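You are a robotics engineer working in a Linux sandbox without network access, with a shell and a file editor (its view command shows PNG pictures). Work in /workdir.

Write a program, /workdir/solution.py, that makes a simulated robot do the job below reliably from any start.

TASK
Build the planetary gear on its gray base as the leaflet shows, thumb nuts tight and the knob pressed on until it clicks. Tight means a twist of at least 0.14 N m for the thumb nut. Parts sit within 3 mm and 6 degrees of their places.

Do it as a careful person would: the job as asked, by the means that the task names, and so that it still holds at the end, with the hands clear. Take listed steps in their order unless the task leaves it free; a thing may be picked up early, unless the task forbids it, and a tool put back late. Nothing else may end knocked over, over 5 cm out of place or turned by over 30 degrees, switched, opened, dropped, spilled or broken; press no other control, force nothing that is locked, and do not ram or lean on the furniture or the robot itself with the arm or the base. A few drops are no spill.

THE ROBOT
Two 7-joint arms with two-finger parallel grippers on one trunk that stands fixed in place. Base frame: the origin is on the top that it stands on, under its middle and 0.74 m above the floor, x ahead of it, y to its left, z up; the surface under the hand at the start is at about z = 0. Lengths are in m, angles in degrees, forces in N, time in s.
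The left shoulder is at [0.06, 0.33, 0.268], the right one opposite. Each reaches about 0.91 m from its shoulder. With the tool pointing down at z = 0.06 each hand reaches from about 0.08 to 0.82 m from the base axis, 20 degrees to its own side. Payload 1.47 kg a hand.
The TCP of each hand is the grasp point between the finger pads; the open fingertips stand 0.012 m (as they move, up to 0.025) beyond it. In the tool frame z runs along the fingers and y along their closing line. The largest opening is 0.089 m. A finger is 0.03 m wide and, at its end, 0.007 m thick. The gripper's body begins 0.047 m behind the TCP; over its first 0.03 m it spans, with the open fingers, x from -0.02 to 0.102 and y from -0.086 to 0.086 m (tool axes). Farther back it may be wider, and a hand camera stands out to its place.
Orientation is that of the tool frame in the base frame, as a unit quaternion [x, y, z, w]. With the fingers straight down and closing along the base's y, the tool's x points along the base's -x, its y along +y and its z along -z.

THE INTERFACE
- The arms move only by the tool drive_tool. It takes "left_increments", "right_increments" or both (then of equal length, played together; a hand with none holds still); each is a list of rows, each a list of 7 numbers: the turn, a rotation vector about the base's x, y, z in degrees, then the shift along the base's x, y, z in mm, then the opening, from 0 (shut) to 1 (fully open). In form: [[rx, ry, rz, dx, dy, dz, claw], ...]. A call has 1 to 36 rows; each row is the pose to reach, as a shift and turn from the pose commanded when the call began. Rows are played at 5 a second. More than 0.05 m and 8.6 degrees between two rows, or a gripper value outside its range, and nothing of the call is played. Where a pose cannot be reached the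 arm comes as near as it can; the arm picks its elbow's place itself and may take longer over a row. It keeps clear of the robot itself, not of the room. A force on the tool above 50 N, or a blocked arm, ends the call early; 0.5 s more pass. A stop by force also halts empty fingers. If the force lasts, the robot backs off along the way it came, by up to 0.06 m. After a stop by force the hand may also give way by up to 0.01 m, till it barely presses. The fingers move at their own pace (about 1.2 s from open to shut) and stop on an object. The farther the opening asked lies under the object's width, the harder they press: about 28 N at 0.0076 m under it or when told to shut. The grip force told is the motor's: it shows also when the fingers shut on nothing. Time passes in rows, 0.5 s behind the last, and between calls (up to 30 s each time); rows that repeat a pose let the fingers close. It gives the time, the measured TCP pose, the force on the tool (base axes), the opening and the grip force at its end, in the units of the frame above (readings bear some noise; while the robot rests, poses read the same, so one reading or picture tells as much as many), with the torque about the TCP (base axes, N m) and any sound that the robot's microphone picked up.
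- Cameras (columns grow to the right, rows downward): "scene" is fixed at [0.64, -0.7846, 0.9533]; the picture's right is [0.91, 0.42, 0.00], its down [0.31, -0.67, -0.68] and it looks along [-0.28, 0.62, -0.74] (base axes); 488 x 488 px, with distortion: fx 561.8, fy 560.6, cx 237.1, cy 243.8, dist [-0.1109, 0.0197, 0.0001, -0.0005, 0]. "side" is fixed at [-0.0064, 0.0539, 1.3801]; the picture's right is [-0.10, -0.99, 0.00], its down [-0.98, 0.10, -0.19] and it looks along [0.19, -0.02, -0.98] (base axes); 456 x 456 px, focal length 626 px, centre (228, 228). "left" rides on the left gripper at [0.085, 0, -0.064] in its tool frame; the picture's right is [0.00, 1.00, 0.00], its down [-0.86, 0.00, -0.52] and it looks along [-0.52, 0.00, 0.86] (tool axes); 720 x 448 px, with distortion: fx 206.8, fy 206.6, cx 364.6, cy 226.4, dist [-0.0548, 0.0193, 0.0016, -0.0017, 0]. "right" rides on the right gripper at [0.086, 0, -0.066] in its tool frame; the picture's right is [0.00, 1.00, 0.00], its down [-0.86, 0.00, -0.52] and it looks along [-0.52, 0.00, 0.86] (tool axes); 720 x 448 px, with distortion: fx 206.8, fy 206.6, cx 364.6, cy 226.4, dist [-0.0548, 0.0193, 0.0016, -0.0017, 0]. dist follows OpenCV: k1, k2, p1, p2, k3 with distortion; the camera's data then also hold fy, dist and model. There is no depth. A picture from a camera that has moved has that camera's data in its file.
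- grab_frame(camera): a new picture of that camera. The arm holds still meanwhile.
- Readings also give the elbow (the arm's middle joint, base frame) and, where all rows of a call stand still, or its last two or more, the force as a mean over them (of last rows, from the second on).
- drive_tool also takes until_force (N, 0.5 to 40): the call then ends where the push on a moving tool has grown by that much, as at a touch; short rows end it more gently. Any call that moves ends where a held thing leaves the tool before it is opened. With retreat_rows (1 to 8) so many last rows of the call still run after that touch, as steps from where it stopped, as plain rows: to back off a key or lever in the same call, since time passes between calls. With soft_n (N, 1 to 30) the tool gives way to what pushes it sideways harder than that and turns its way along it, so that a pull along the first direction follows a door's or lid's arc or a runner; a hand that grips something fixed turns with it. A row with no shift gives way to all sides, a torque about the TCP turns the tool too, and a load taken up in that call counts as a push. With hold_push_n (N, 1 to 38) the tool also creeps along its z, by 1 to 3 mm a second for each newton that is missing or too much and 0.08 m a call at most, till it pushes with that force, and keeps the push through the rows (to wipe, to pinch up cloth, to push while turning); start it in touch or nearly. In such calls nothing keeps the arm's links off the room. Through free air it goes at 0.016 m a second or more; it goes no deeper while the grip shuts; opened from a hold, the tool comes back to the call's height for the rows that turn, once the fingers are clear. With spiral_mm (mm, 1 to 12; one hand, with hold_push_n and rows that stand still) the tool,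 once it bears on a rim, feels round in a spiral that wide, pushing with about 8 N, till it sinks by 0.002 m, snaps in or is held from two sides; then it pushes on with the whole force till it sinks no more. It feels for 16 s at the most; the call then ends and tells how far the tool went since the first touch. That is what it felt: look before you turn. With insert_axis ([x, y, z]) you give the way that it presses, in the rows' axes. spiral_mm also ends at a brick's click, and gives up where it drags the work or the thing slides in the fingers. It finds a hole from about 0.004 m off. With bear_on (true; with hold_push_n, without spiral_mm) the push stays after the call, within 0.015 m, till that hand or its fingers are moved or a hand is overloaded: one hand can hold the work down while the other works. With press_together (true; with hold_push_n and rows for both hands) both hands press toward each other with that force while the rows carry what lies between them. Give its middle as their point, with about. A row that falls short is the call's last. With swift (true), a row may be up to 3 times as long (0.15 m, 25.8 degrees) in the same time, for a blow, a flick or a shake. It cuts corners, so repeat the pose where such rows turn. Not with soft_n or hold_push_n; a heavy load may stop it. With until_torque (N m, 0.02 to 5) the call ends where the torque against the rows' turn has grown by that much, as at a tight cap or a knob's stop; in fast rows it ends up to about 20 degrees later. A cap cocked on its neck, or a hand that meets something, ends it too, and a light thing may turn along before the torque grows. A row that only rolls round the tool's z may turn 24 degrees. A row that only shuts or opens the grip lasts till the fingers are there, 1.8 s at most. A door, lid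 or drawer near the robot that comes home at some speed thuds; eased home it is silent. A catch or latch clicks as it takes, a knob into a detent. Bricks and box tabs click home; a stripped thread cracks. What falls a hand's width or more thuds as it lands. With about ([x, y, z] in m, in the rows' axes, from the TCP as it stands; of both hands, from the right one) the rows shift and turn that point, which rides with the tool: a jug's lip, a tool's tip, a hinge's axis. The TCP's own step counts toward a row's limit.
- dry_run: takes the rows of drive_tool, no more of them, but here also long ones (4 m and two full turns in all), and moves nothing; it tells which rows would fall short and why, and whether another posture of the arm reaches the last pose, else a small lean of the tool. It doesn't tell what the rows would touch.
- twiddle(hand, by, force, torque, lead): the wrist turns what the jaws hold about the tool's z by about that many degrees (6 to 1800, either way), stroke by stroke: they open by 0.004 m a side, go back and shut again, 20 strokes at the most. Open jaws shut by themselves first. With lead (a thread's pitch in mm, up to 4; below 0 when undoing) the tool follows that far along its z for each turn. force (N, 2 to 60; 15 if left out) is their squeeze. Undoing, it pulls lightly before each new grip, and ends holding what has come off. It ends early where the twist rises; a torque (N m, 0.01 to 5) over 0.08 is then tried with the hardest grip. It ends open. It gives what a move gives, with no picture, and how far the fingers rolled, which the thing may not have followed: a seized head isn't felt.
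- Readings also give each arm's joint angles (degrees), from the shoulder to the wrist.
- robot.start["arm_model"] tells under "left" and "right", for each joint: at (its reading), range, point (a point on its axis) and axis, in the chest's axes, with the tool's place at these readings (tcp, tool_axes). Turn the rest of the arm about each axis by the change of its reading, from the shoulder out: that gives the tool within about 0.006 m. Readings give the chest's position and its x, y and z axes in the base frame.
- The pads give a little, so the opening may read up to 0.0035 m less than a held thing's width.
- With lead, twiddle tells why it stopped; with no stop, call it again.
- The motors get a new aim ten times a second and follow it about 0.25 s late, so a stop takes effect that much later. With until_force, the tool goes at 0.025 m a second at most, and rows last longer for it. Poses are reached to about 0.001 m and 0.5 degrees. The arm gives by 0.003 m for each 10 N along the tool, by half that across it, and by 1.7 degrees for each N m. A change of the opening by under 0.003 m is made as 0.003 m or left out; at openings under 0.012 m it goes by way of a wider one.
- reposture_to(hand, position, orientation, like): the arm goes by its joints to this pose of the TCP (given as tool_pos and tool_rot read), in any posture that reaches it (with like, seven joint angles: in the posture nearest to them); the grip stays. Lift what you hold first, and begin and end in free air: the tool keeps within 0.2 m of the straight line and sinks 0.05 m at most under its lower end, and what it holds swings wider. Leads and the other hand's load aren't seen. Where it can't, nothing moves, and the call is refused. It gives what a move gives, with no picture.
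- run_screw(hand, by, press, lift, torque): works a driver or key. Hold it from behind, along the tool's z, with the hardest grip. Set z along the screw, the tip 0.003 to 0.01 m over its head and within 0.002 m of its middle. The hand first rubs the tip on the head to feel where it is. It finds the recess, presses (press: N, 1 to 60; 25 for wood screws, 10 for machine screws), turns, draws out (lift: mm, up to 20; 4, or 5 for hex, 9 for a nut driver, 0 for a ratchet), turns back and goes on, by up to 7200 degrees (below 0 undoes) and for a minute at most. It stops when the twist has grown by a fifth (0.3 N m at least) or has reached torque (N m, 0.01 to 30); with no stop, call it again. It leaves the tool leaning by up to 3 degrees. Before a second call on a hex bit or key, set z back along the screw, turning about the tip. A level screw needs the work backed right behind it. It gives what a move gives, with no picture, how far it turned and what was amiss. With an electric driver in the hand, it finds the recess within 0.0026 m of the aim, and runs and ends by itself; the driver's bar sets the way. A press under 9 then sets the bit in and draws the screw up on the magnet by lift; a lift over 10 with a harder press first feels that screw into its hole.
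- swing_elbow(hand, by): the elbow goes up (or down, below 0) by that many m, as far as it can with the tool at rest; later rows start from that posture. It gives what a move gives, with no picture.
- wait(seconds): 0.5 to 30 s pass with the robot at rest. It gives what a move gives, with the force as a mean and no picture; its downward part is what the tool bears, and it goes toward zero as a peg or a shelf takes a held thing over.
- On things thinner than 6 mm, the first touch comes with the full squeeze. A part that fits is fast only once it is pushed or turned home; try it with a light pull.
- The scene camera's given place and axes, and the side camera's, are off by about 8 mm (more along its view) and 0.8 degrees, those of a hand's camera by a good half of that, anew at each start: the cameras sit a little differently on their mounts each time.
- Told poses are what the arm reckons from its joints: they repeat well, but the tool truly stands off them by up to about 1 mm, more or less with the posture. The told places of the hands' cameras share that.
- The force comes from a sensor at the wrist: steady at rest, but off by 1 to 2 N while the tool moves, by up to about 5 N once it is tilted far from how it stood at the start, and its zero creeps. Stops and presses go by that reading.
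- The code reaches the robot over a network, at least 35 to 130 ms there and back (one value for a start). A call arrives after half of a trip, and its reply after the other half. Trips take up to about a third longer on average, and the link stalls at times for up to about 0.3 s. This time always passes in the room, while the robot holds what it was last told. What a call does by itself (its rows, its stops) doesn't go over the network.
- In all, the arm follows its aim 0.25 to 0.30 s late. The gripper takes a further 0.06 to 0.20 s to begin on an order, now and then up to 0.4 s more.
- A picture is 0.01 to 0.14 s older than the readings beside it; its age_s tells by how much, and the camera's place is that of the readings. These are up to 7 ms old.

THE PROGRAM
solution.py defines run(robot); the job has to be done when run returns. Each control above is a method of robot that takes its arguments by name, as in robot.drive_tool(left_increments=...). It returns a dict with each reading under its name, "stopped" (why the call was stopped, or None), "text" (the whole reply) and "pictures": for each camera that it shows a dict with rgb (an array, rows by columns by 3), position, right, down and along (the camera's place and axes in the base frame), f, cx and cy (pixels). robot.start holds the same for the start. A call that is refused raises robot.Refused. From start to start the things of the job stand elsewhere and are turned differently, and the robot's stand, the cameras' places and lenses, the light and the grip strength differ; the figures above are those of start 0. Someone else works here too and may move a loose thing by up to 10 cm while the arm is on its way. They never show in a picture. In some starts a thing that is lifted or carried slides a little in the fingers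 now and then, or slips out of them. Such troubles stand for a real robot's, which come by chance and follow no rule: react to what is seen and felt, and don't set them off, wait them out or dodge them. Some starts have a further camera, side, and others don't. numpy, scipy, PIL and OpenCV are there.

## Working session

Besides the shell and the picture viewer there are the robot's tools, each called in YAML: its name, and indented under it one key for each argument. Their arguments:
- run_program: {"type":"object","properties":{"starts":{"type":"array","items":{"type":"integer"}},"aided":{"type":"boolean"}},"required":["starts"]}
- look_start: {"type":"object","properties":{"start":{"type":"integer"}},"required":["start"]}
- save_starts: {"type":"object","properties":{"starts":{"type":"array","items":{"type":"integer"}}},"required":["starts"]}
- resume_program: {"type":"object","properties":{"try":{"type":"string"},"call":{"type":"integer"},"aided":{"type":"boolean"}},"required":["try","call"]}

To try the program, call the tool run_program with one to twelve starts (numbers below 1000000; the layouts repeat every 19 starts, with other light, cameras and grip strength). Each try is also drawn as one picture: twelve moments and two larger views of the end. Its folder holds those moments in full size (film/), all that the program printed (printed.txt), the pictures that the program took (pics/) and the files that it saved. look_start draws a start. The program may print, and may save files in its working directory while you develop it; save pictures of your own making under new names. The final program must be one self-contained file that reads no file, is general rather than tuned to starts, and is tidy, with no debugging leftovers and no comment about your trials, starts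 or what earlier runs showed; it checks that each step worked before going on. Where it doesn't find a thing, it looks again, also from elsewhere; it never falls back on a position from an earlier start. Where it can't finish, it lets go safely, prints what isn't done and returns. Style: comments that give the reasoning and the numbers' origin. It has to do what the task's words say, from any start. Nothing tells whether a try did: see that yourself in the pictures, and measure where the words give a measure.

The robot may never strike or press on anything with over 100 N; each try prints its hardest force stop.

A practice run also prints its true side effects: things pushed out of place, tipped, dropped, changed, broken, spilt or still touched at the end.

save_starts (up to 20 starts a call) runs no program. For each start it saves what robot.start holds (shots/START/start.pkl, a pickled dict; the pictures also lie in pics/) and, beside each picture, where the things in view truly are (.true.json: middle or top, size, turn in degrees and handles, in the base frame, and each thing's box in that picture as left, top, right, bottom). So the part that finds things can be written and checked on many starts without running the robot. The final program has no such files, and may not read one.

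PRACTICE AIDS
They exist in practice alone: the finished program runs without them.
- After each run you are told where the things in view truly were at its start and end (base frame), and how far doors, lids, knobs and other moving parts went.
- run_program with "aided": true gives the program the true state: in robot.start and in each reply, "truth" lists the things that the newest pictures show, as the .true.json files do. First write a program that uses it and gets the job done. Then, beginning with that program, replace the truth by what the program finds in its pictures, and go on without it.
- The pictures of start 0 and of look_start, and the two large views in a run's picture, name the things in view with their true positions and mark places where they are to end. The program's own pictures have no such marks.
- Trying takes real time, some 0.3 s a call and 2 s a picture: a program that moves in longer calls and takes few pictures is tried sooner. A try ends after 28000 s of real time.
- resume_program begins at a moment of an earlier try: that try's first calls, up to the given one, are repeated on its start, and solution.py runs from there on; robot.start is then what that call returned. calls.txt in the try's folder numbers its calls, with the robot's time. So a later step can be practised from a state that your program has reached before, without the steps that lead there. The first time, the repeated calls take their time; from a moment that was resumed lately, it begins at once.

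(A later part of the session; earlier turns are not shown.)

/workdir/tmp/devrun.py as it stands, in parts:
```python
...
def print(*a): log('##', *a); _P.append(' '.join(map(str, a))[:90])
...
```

```bash
cd /workdir; python3 - <<'E'
L=[l.split() for l in open('runs/058_start135/calls.txt')]
t0=0; out=[]; pic=0
for l in L:
    t=float(l[1]); n=l[3]
    if n=='grab_frame':
        pic+=1; out.append('P%d@%d'%(pic,t))
    elif n=='dry_run': out.append('dry')
    else: out.append({'drive_tool':'d','reposture_to':'r','twiddle':'TW'}[n]+'%.1f'%(t-t0))
    t0=t
print(' '.join(out))
E
grep -h "passed its limit" runs/05[0-9]_*/log.txt | cut -c1-250; grep -l "passed its limit" runs/0[45][0-9]_*/log.txt
```

```text
r8.1 r6.4 P1@14 r1.1 P2@15 r2.7 P3@18 d1.1 r1.0 P4@20 r2.8 P5@23 r1.0 P6@24 r2.4 P7@27 d1.0 r1.0 P8@29 r2.7 r2.8 P9@34 r1.0 P10@36 r2.5 P11@38 d1.1 r1.0 P12@40 r2.7 P13@43 r1.1 P14@44 r2.6 P15@47 d1.1 r0.8 P16@49 r2.4 P17@51 r1.6 P18@53 r6.8 r5.8 P19@65 r1.9 P20@67 r1.6 P21@69 r2.2 P22@71 r1.3 P23@73 r1.8 P24@75 r1.2 P25@76 r2.2 P26@78 r7.0 P27@85 r1.5 P28@87 r2.2 P29@89 r15.4 d1.6 dry P30@106 d6.0 P31@112 d1.9 d1.5 d2.0 d1.8 r2.0 d1.8 P32@123 d2.2 d2.3 P33@128 d1.1 d1.0 d1.7 P34@132 d1.1 d1.0 d1.8 P35@135 d1.2 d1.0 d1.6 P36@139 d1.1 d1.0 d1.9 P37@143 d1.2 d1.0 d1.8 P38@147 d1.1 d1.0 d1.6 P39@151 d1.1 d1.1 d2.6 P40@156 d1.2 d0.9 d1.8 P41@160 d1.1 d1.0 d2.1 P42@164 d1.2 d1.0 d1.6 P43@168 d1.1 d1.0 d1.7 P44@172 d1.2 d1.0 d2.0 P45@176 d1.1 d1.0 d1.5 P46@180 d1.1 d1.0 d2.8 d1.2 d1.6 d2.0 d4.1 d1.6 P47@195 d1.1 r1.6 d1.2 dry P48@199 d4.3 P49@204 d5.4 d1.6 d2.0 d1.7 r2.8 r1.8 P50@219 r2.6 P51@222 r2.6 P52@224 r2.6 P53@227 r7.1 d1.2 dry d4.0 P54@239 d3.1 d1.6 d2.0 d1.6 r3.1 r3.9 P55@255 r2.6 P56@257 r2.6 P57@260 r2.6 P58@263 r9.2 d1.2 dry d4.0 P59@277 d3.1 d1.6 d2.0 d1.6 r2.7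 d2.8 d4.0 d1.1 d1.6 d1.2 r3.1 P60@302 r2.6 P61@305 r2.6 P62@307 r2.6 P63@310 r6.6 d1.0 dry d4.8 P64@322 d3.3 d1.6 d2.0 d1.8 r4.4 d1.6 P65@337 d2.2 d2.9 P66@342 d1.3 d0.9 d1.6 P67@346 d1.1 d1.0 d2.2 P68@350 d1.2 d1.0 d2.1 P69@355 d1.1 d1.0 d1.9 P70@359 d1.1 d1.0 d1.9 P71@363 d1.2 d1.0 d4.9 d1.2 d1.6 P72@373 d1.1 r1.5 d1.0 dry P73@376 d4.2 P74@381 d5.4 d1.6 d2.0 d1.6 r1.5 d1.6 P75@395 d2.1 d1.6 P76@398 d2.6 d1.2 d1.6 P77@404 d1.1 r1.5 d1.0 dry P78@408 d4.2 P79@412 d5.5 d1.6 d2.0 d1.6 r3.4 P80@426 r2.6 P81@428 r2.6 P82@431 r2.5 P83@434 r7.7 r2.6 d1.8 dry d4.6 P84@450 d3.3 d1.6 d2.0 d1.8 r3.5 d2.0 d4.1 d1.3 d1.6 d1.2 r2.6 r6.4 P85@482 r2.5 P86@485 r2.6 P87@487 r2.6 P88@490 r6.1 d1.2 dry d4.8 P89@502 d3.0 d1.6 d2.0 d1.8 r3.9 d1.8 d4.1 d1.4 d1.6 d1.0 r1.7 d1.2 dry P90@527 d3.9 P91@531 d2.7 d1.6 d2.0 d1.7 r1.9 d1.7 P92@543 d2.1 d1.5 P93@546 d3.3 d1.4 d1.6 P94@553 d1.1 r1.2 d1.2 dry P95@556 d5.3 P96@562 d2.0 d1.6 d2.0 d1.8 r1.7 d1.4 P97@572 d2.1 d4.7 d1.2 d1.6 P98@582 d1.3 r1.8 d1.0 dry P99@586 d5.0 P100@591 d2.1 d1.5 d2.0 d1.8 r1.6 d1.4 P101@602 d2.1 d4.6 d1.2 d1.6 P102@611 d1.4 r2.0 d0.9 dry P103@615 d5.1 P104@621 d2.0 d1.4 d2.0 d1.8 r1.7 d1.4 P105@631 d2.1 d1.6 P106@635 d7.8 d1.2 d1.6 P107@645 d1.4 r2.7 d2.0 dry P108@652 d5.2 P109@657 d1.9 d1.6 d1.9 d1.8 r2.1 d1.2 P110@667 d2.2 d2.9 P111@672 d3.8 d1.4 d1.5 P112@679 d3.1 r2.7 d2.0 dry P113@687 d5.1 P114@692 d1.8 d1.6 d2.0 d1.8 r1.9 d1.2 P115@702 d2.1 d4.2 d1.2 d1.6 P116@712 d3.6 r1.7 d1.4 dry P117@718 d4.5 P118@723 d1.8 d1.8 d1.4 d1.6 d1.6 d1.0 r3.3 P119@736 r2.5 P120@738 r2.6 P121@741 r2.5 P122@743 r6.3 r4.3 d1.6 dry P123@756 d4.5 P124@760 d1.8 d1.6 d2.0 d1.6 r2.0 d2.0 d4.1 d1.2 d1.6 d1.0 r1.6 d1.2 dry P125@782 d5.1 P126@787 d1.9 d1.6 d1.9 d1.8 r2.4 d1.2 P127@798 d2.1 d4.4 d1.7 d1.7 P128@808 d3.6 r1.3 d1.0 dry P129@814 d3.0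 P130@817 d2.8 d2.5 d1.9 d1.6 r1.5 d1.4 P131@829 d2.6 d1.4 P132@833 d5.5 d1.2 d1.7 P133@841 d1.8 r1.8 d1.2 dry P134@846 d5.1 P135@851 d2.1 d1.7 d2.0 d1.7 r2.1 d1.6 P136@863 d2.7 d1.8 d1.2 d1.6 P137@870 d1.8 r3.0 d1.8 dry P138@877 d4.4 P139@881 d2.4 d1.6 d2.0 d1.7 r1.5 r3.4 P140@894 r2.6 P141@896 r2.6 P142@899 r2.6 P143@902 r6.2 d1.4 dry P144@909 d4.7 P145@914 d2.4 d1.6 d2.0 d1.8 r1.8 d1.4 P146@925 d2.1 d1.7 P147@929 d5.2 P148@934 d1.2 d1.0 d1.6 P149@938 d5.9 d1.2 d1.6 P150@947 d1.3 r1.6 d1.0 dry P151@951 d4.4 P152@955 d2.5 d1.6 d1.9 d1.8 r1.7 d1.4 P153@966 d2.2 d1.7 P154@970 d4.1 d1.3 d1.6 P155@977 d1.4 r4.1 r6.1 P156@989 r1.4 P157@990 r1.5 P158@992 r1.7 P159@994 r6.9 r6.6 P160@1007 r1.4 P161@1009 r1.3 P162@1010 r1.7 P163@1012 r1.2 P164@1013 r1.4 P165@1015 r7.0 P166@1022 r1.5 P167@1023 r1.3 P168@1025 r12.7 P169@1037 r2.6 P170@1040 r2.6 P171@1043 r2.6 P172@1045 r16.8 P173@1062 r2.6 P174@1065 r2.6 P175@1067 r2.6 P176@1070 r16.6 P177@1087 r2.6 P178@1089 r2.6 P179@1092 r2.5 P180@1095 r12.3 P181@1107 r2.6 P182@1110 r2.5 P183@1112 r2.6 P184@1115 r10.0 P185@1125 r2.5 P186@1128 r2.6 P187@1130 r2.6 P188@1133 r10.2 P189@1143 r2.7 P190@1146 r2.5 P191@1148 r2.6 P192@1151 r7.4 P193@1158 r2.6 P194@1161 r2.6 P195@1164 r2.6 P196@1166 r7.0 P197@1173 r2.5 P198@1176 r2.5 P199@1179 r2.6 P200@1181 r8.5 P201@1190 r2.5 P202@1192 r2.5 P203@1195 r2.6 P204@1198 r6.8 P205@1204 r2.5 P206@1207 r2.5 P207@1210 r2.6 P208@1212 r3.2 r6.0 r0.8 P209@1222 r2.6 P210@1225 r2.6 P211@1228 r2.5 P212@1230 r8.3 P213@1238 r2.6 P214@1241 r2.6 P215@1244 r2.6 P216@1246 r5.6 r1.9 P217@1254 r2.6 P218@1257 r2.5 P219@1259 r2.6 P220@1262 r8.2 r0.9 r3.9 r1.8 d1.2 dry d4.5 P221@1282 d3.6 d1.4 d2.0 d1.8 r2.8 d2.0 d3.9 d1.2 d1.6 d1.2 r2.8 P222@1307 r2.6 P223@1309 r2.6 P224@1312 r2.6 P225@1315 r3.5 d1.2 dry d4.4 P226@1324 d3.6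 d1.6 d2.0 d1.8 r5.0 d1.8 d4.3 d1.4 d1.6 d1.2 r1.8 d1.2 dry P227@1351 d4.6 P228@1356 d2.4 d1.6 d2.0 d1.8 r1.7 d1.4 P229@1367 d2.2 d1.6 P230@1371 d5.1 d1.4 d1.6 P231@1379 d1.4 r1.8 d1.2 dry P232@1383 d4.8 P233@1388 d1.8 d1.6 d2.0 d1.8 r2.0 d1.2 P234@1399 d2.3 d0.8 r2.1 d1.8 d4.1 d1.2 d1.6 d1.2 r3.4 P235@1417 r2.6 P236@1420 r2.5 P237@1422 r2.5 P238@1425 r2.9 d1.2 dry P239@1429 d4.8 P240@1434 d1.9 d1.3 d2.0 d1.8 r2.1 d1.2 P241@1445 d2.3 d4.6 d1.6 d1.6 P242@1455 d1.5 r2.3 d2.2 dry P243@1461 d5.0 P244@1466 d1.9 d1.6 d2.0 d1.8 r2.2 d2.0 P245@1477 d2.2 d1.2 TW62.6 d1.0 TW59.6 d1.0 TW23.9 d1.4 d1.6 P246@1632 d1.0 r1.3 P247@1634 r2.6 P248@1637 r2.6 P249@1640 r2.5 P250@1642 r6.6 d1.3 dry P251@1650 d4.7 P252@1655 d1.8 d1.6 d2.0 d1.8 r3.8 d1.2 P253@1667 d2.2 d1.3 TW63.2 d1.0 TW59.9 d1.0 TW26.1 d1.4 d1.5 P254@1825 d1.0 r1.4 P255@1827 r2.6 P256@1830 r2.5 P257@1833 r2.6 P258@1835 r6.5 d1.3 dry P259@1843 d4.7 P260@1848 d1.9 d1.6 d2.0 d1.7 r3.8 d1.2 P261@1860 d2.3 d1.3 TW62.6 d0.9 TW61.5 d1.0 TW43.9 d1.3 d1.6 P262@2036 d1.0 r2.7 P263@2040 r2.6 P264@2043 r2.6 P265@2045 r2.6 P266@2048 r3.5 d1.0 dry P267@2053 d4.8 P268@2058 d1.8 d1.6 d2.0 d1.8 r2.0 d1.0 P269@2068 d2.1 d2.2 d1.8 d2.3 d1.5 P270@2078 d1.0 r3.9 r0.8
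 134 driv l 184 [316.4 278.9 47.3] y120.3 F[0.2 -0.1 0.7] T[0.01 0.00 0.02] g13.2  STOP the force on the tool passed its limit at 50 N (th 
## The bearing: stopped in row 2 (left hand): the force on the tool passed its limit at 50 N (the readings are from after the stop); the commanded pose is now the measured one.
runs/051_start116/log.txt
```

```bash
cd /workdir; grep -n "passed its limit" runs/051_start116/log.txt | head -1; grep -B14 -A4 "^ 134 driv" runs/051_start116/log.txt | cut -c1-210; echo; grep -v "pic#" runs/059_start135/log.txt | sed -n '/#F bearing/,/#F pin/p' | cut -c1-170 | head -70
python3 - <<'E'
from PIL import Image, ImageDraw
import glob
fs=sorted(glob.glob('/workdir/runs/058_start135/pics/*.png'))
print(fs[:6], len(fs))
fs=[f for f in fs if not f.split('/')[-1].startswith('000')]
im=Image.new('RGB',(1440,896))
for k,n in enumerate([46,47,118,119]):
    a=Image.open(fs[n-1]); ImageDraw.Draw(a).text((5,5),fs[n-1].split('/')[-1],fill='yellow'); im.paste(a,(720*(k%2),448*(k//2)))
im.save('/workdir/tmp/a.png')
E
```

```text
151: 134 driv l 184 [316.4 278.9 47.3] y120.3 F[0.2 -0.1 0.7] T[0.01 0.00 0.02] g13.2  STOP the force on the tool passed its limit at 50 N (th 
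 122 pic#44 left
#H bear pic 44 took [0.0 0.0 0.0] TRUE [-0.7 0.8 0.4] yaw 0 tilt 3
 123 driv l 167 [315.5 278.6 49.8] y119.7 F[-0.1 -0.1 0.2] T[0.02 -0.03 0.01] g22.1   
 124 driv l 168 [315.6 279.8 48.6] y120.2 F[0.1 0.1 0.2] T[-0.01 0.00 0.01] g22.1   
 125 driv l 169 [315.5 279.7 47.6] y120.2 F[-0.2 0.0 0.6] T[-0.02 -0.04 0.01] g22.1 {'until_force': 2} STOP the force on the tool changed by as much as was as 
 126 pic#45 left
#H bear pic 45 took [0.0 0.0 0.0] TRUE [-0.1 0.9 -0.3] yaw 0 tilt 3
 127 driv l 170 [315.8 278.5 50.4] y120.2 F[-0.2 0.2 0.3] T[-0.03 -0.04 0.01] g22.1   
 128 driv l 171 [315.7 279.1 49.4] y120.3 F[-0.2 0.0 0.4] T[0.01 -0.04 0.01] g22.1   
 129 driv l 174 [315.4 278.6 44.7] y120.3 F[1.0 0.0 0.7] T[0.00 -0.04 0.01] g22.1 {'until_force': 2} STOP the force on the tool changed by as much as was as 
 130 driv l 176 [315.4 278.6 44.7] y120.3 F[0.1 0.0 0.7] T[-0.01 0.00 0.02] g28.7   
 131 driv l 177 [315.4 278.9 90.2] y120.3 F[-0.1 0.0 0.5] T[0.01 -0.03 0.02] g28.7   
 132 driv l 179 [315.0 278.7 60.9] y120.3 F[-0.1 0.0 0.5] T[0.00 -0.03 0.01] g0.0 {'until_force': 4}  
 133 driv l 183 [315.6 278.6 46.4] y120.3 F[-0.3 0.1 2.7] T[-0.01 0.01 0.02] g0.0 {'until_force': 6}  
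 134 driv l 184 [316.4 278.9 47.3] y120.3 F[0.2 -0.1 0.7] T[0.01 0.00 0.02] g13.2  STOP the force on the tool passed its limit at 50 N (th 
## The bearing: stopped in row 2 (left hand): the force on the tool passed its limit at 50 N (the readings are from after the stop); the commanded pose is now the measured one.
 135 driv l 186 [316.4 279.0 47.1] y120.3 F[-0.1 -0.1 0.4] T[0.01 -0.03 0.01] g20.5   
 136 driv l 187 [315.9 279.5 92.3] y120.3 F[0.2 0.1 0.4] T[-0.01 0.01 0.01] g20.5   
 137 driv l 188 [316.0 278.6 139.9] y120.3 F[0.0 0.2 0.2] T[-0.02 0.00 0.01] g20.5   

#F bearing bea[451 217]69 kno[135 -115]87 thu[449 119]73 spa[453 459]79 bus[318 122]66 car[346 541]65 spa[537 -66]68 bus[472 405]66 pla[486 4]57 rin[170 507]54 bus[196 36
  66 repo l 100 [450.2 217.7 140.0] y165.3 F[0.0 0.0 0.2] T[0.00 0.00 0.00] g88.9   
  67 driv l 101 [450.5 217.3 140.0] y164.9 F[0.1 0.0 0.2] T[0.00 0.01 0.01] g36.0   
   dry every row is in reach
  69 driv l 107 [450.4 217.8 50.5] y164.9 F[0.0 -0.1 0.1] T[0.01 -0.01 0.01] g36.0 {'until_force': 5}  
  71 driv l 109 [451.2 217.5 31.2] y164.9 F[0.0 -0.1 0.1] T[0.01 0.00 0.00] g36.0 {'until_force': 4}  
  72 driv l 110 [451.2 217.5 31.2] y164.9 F[0.2 -0.1 0.4] T[0.02 0.01 0.00] g22.0   
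  73 driv l 112 [451.5 217.2 50.8] y164.9 F[0.1 -0.1 -0.1] T[0.02 0.01 0.00] g22.0 {'until_force': 9}  
  74 driv l 114 [451.6 217.1 160.3] y164.9 F[-0.1 -0.2 -0.2] T[0.03 -0.02 0.00] g22.0   
  75 repo l 117 [316.3 280.9 159.7] y179.8 F[0.1 -0.2 -0.4] T[0.02 0.01 0.00] g22.0   
  76 driv l 118 [315.6 280.7 79.7] y179.8 F[0.1 -0.2 0.0] T[0.03 0.00 0.00] g22.0   
#H bear pic 32 took [0.0 0.0 0.0] 
#B True
  78 driv l 121 [316.3 280.9 52.0] y-179.7 F[0.1 0.0 -0.1] T[0.01 0.00 0.00] g22.0 {'until_force': 4}  
  79 driv l 123 [316.5 280.9 47.9] y179.8 F[0.2 -0.5 0.5] T[0.00 0.01 0.00] g22.0 {'until_force': 2} STOP the force on the tool changed by as much as was as 
#H bear pic 33 took [0.0 0.0 0.0] 
  81 driv l 124 [316.1 280.8 51.2] y179.8 F[-0.1 -0.1 0.0] T[0.01 -0.01 0.00] g22.0   
  82 driv l 125 [315.2 281.5 50.1] y179.8 F[-0.1 -0.2 -0.1] T[0.04 -0.02 0.00] g22.0   
  83 driv l 127 [315.6 281.5 48.6] y179.8 F[0.0 -0.7 0.6] T[0.02 -0.04 0.01] g22.0 {'until_force': 2} STOP the force on the tool changed by as much as was as 
#H bear pic 34 took [0.0 0.0 0.0] 
  85 driv l 128 [315.5 281.4 51.8] y179.8 F[0.1 -0.2 0.0] T[0.03 0.01 0.00] g22.0   
  86 driv l 129 [316.6 280.7 50.6] y-180.0 F[0.0 -0.3 -0.1] T[0.04 -0.01 0.00] g22.0   
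  87 driv l 131 [316.4 280.5 47.7] y-180.0 F[-0.5 -0.9 0.1] T[0.04 -0.03 0.00] g22.0 {'until_force': 2} STOP the force on the tool changed by as much as was as 
#H bear pic 35 took [0.0 0.0 0.0] 
  89 driv l 132 [316.5 280.6 51.2] y-180.0 F[-0.1 -0.1 0.0] T[0.02 -0.01 0.00] g22.0   
  90 driv l 133 [316.0 281.4 49.7] y-180.0 F[0.1 -0.2 -0.1] T[0.03 0.01 0.00] g22.0   
  91 driv l 135 [316.0 281.3 48.4] y-180.0 F[-0.5 -0.5 0.3] T[-0.01 0.00 0.00] g22.0 {'until_force': 2} STOP the force on the tool changed by as much as was as 
#H bear pic 36 took [0.0 0.0 0.0] 
  93 driv l 136 [316.2 281.4 51.4] y-180.0 F[0.2 0.0 -0.1] T[0.01 0.03 -0.01] g22.0   
  94 driv l 137 [316.3 281.3 50.3] y-180.0 F[0.2 -0.1 -0.2] T[0.03 0.02 0.00] g22.0   
  95 driv l 139 [316.3 280.2 47.3] y179.7 F[0.5 -0.5 -0.2] T[0.00 0.00 0.00] g22.0 {'until_force': 2} STOP the force on the tool changed by as much as was as 
#H bear pic 37 took [0.0 0.0 0.0] 
  97 driv l 140 [316.0 280.4 50.6] y179.7 F[0.1 -0.1 -0.1] T[0.02 0.00 0.00] g22.0   
  98 driv l 141 [316.0 280.4 49.4] y179.7 F[0.0 -0.1 0.0] T[0.03 0.00 0.00] g22.0   
  99 driv l 143 [317.0 279.7 48.0] y179.7 F[-0.1 -0.1 0.3] T[0.05 0.02 0.00] g22.0 {'until_force': 2} STOP the force on the tool changed by as much as was as 
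#H bear pic 38 took [0.0 0.0 0.0] 
 101 driv l 144 [316.9 279.9 51.0] y179.7 F[0.2 -0.2 -0.3] T[0.04 0.03 0.00] g22.0   
 102 driv l 145 [316.2 280.3 49.8] y-179.8 F[0.0 -0.1 0.1] T[0.03 0.00 0.00] g22.0   
 103 driv l 147 [316.5 281.2 48.3] y-179.8 F[0.0 -0.5 0.1] T[0.01 0.04 0.00] g22.0 {'until_force': 2} STOP the force on the tool changed by as much as was as 
#H bear pic 39 took [0.0 0.0 0.0] 
 105 driv l 148 [316.5 281.4 51.2] y-179.8 F[-0.2 0.1 -0.1] T[-0.01 -0.03 0.00] g22.0   
 106 driv l 149 [316.3 279.8 50.4] y179.7 F[0.2 0.1 0.0] T[-0.01 0.03 0.00] g22.0   
 107 driv l 151 [316.6 280.1 47.4] y179.7 F[-0.1 0.1 0.0] T[0.00 0.02 0.00] g22.0 {'until_force': 2} STOP the force on the tool changed by as much as was as 
#H bear pic 40 took [0.0 0.0 0.0] 
 109 driv l 152 [316.6 279.9 50.5] y179.7 F[0.0 0.0 -0.2] T[0.00 -0.01 0.00] g22.0   
 110 driv l 153 [316.6 280.0 49.5] y-179.8 F[0.0 -0.1 0.1] T[0.02 -0.01 0.00] g22.0   
 111 driv l 155 [316.4 280.0 47.0] y-179.8 F[-0.1 -0.2 0.2] T[0.04 -0.01 0.00] g22.0 {'until_force': 2} STOP the force on the tool changed by as much as was as 
#H bear pic 41 took [0.0 0.0 0.0] 
 113 driv l 157 [315.8 280.6 50.5] y-179.8 F[0.0 -0.1 -0.2] T[0.02 0.00 0.00] g22.0   
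 114 driv l 158 [316.2 280.3 49.2] y179.7 F[-0.1 -0.1 -0.3] T[0.02 -0.01 0.00] g22.0   
 115 driv l 161 [316.1 280.3 44.6] y179.7 F[0.1 -0.3 -0.1] T[0.04 0.01 0.00] g22.0 {'until_force': 2}  
 116 driv l 162 [316.1 280.3 44.6] y179.7 F[0.0 -0.3 0.1] T[0.05 0.01 0.00] g28.7   
 117 driv l 164 [316.0 280.1 88.7] y179.7 F[-0.1 -0.3 0.1] T[0.05 -0.01 0.00] g28.7   
 118 driv l 166 [315.8 281.9 60.4] y179.8 F[0.1 -0.2 0.3] T[0.02 0.01 0.00] g0.0 {'until_force': 4}  
 119 driv l 170 [316.0 280.8 46.3] y-179.8 F[0.2 -0.2 0.6] T[0.01 0.02 0.00] g0.0 {'until_force': 4} STOP the force on the tool changed by as much as was as 
 120 driv l 172 [315.5 281.0 91.3] y-179.8 F[0.0 -0.1 0.2] T[0.02 0.00 -0.01] g0.0   
#C bear pic 42 [0.0 -0.0 -1.5] m0.71 ok 
#F pin pin[388 51]0 pin[388 91]0 pin[388 131]0
['/workdir/runs/058_start135/pics/000_left.png', '/workdir/runs/058_start135/pics/000_right.png', '/workdir/runs/058_start135/pics/000_scene.png', '/workdir/runs/058_start135/pics/000_side.png', '/workdir/runs/058_start135/pics/005_left.png', '/workdir/runs/058_start135/pics/007_left.png'] 274
```

View /workdir/tmp/a.png

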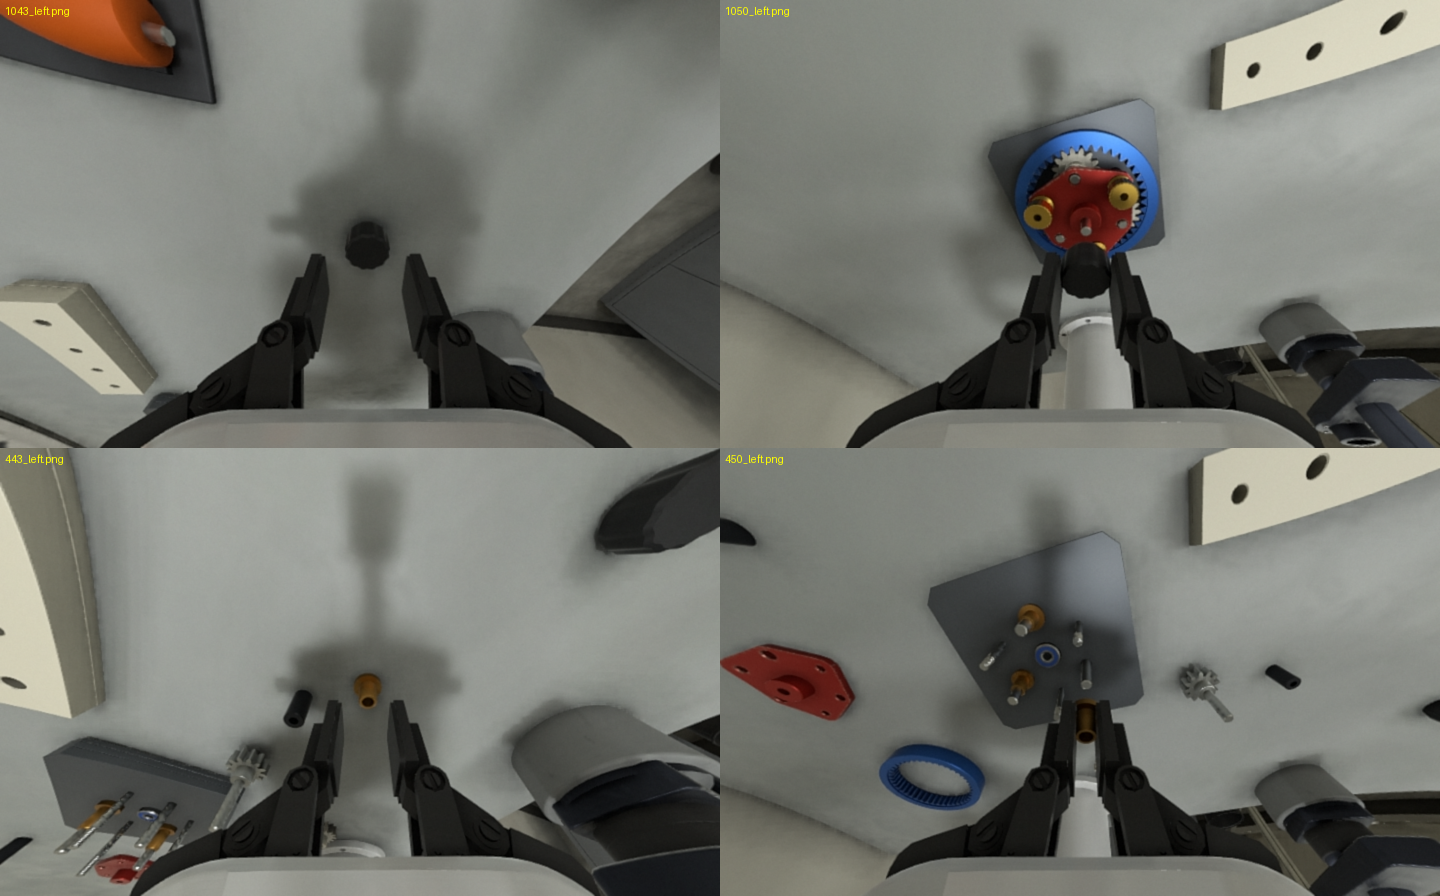

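```bash
cd /workdir; python3 - <<'E'
from PIL import Image, ImageDraw
import glob
fs=sorted(glob.glob('/workdir/runs/058_start135/pics/*.png'), key=lambda f:int(f.split('/')[-1].split('_')[0]))
fs=[f for f in fs if not f.split('/')[-1].startswith('000')]
im=Image.new('RGB',(1440,896*3//2))
for k,n in enumerate([117,118,119,124,49,221]):
    a=Image.open(fs[n-1]); ImageDraw.Draw(a).text((5,5),'P%d '%n+fs[n-1].split('/')[-1],fill='yellow'); im.paste(a,(720*(k%2),448*(k//2)))
im.save('/workdir/tmp/a.png')
E
```

```text
(no output)
```

View /workdir/tmp/a.png

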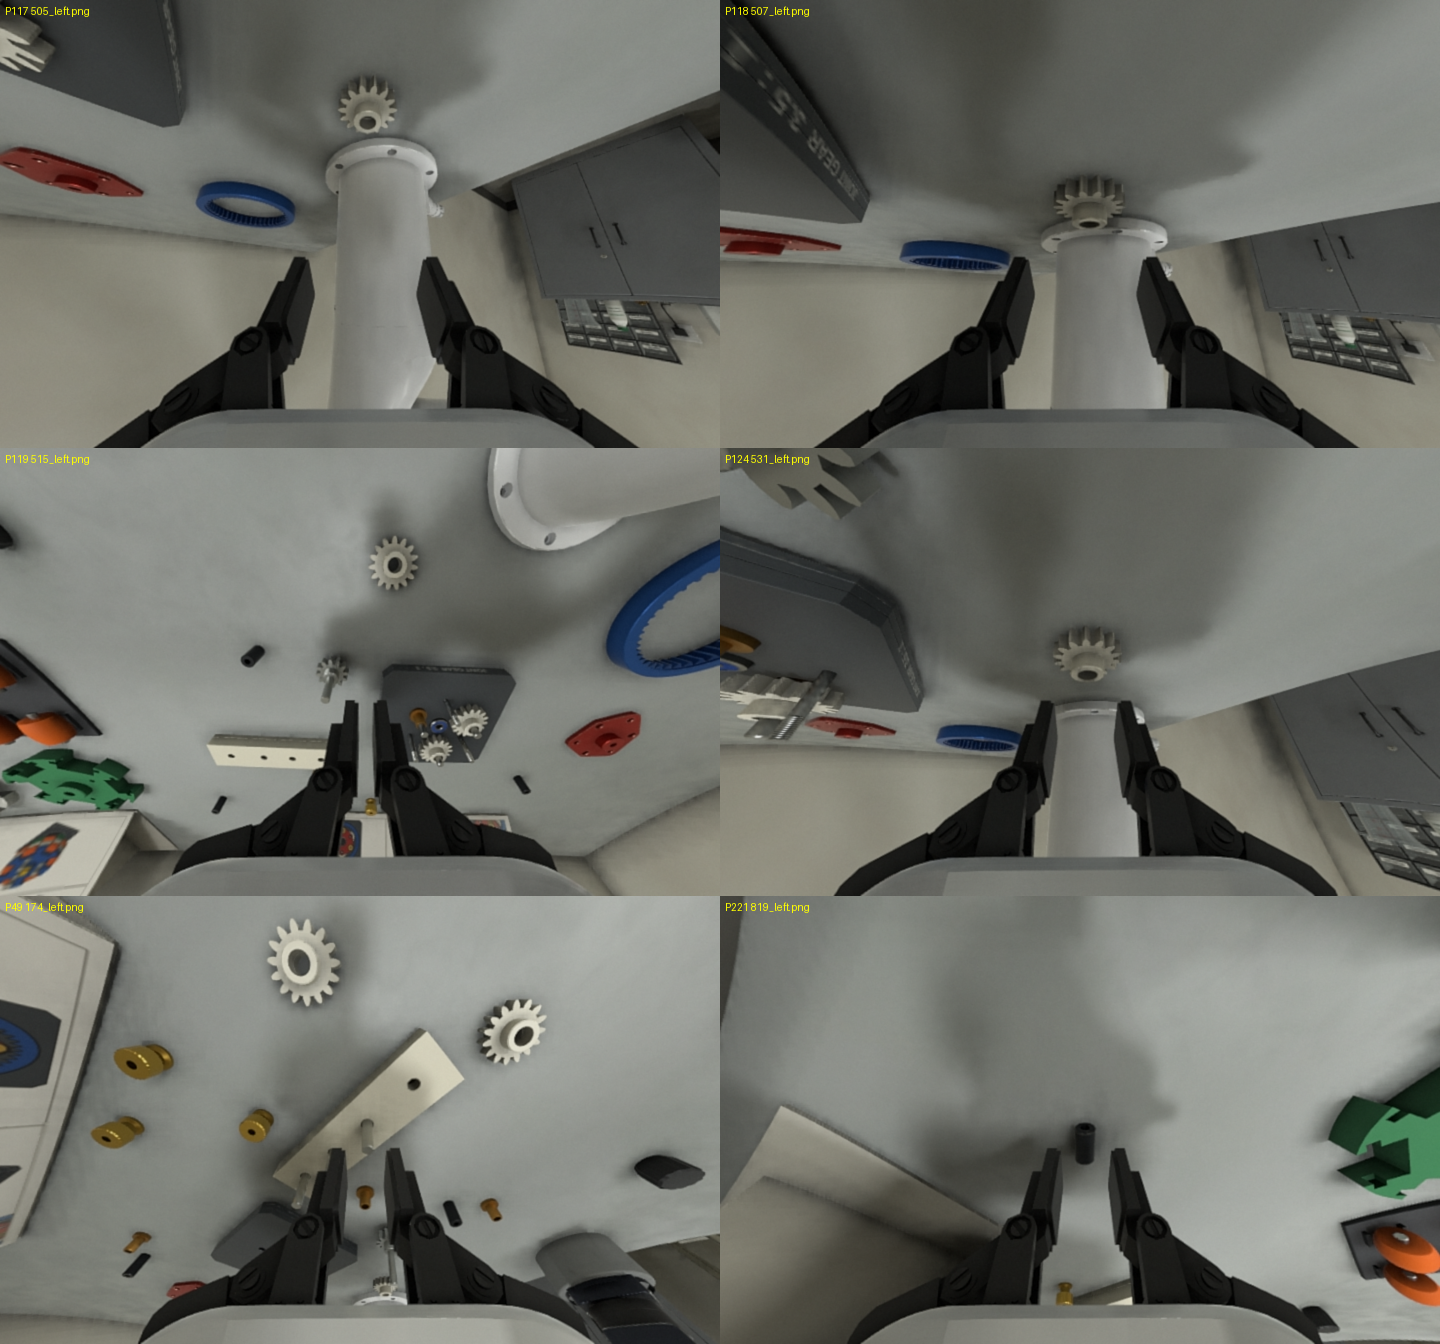

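```bash
cd /workdir; cat src/*.py > solution.py; md5sum solution.py
```

```text
1151ffbcee878a279d1843142bb363f1  solution.py
```

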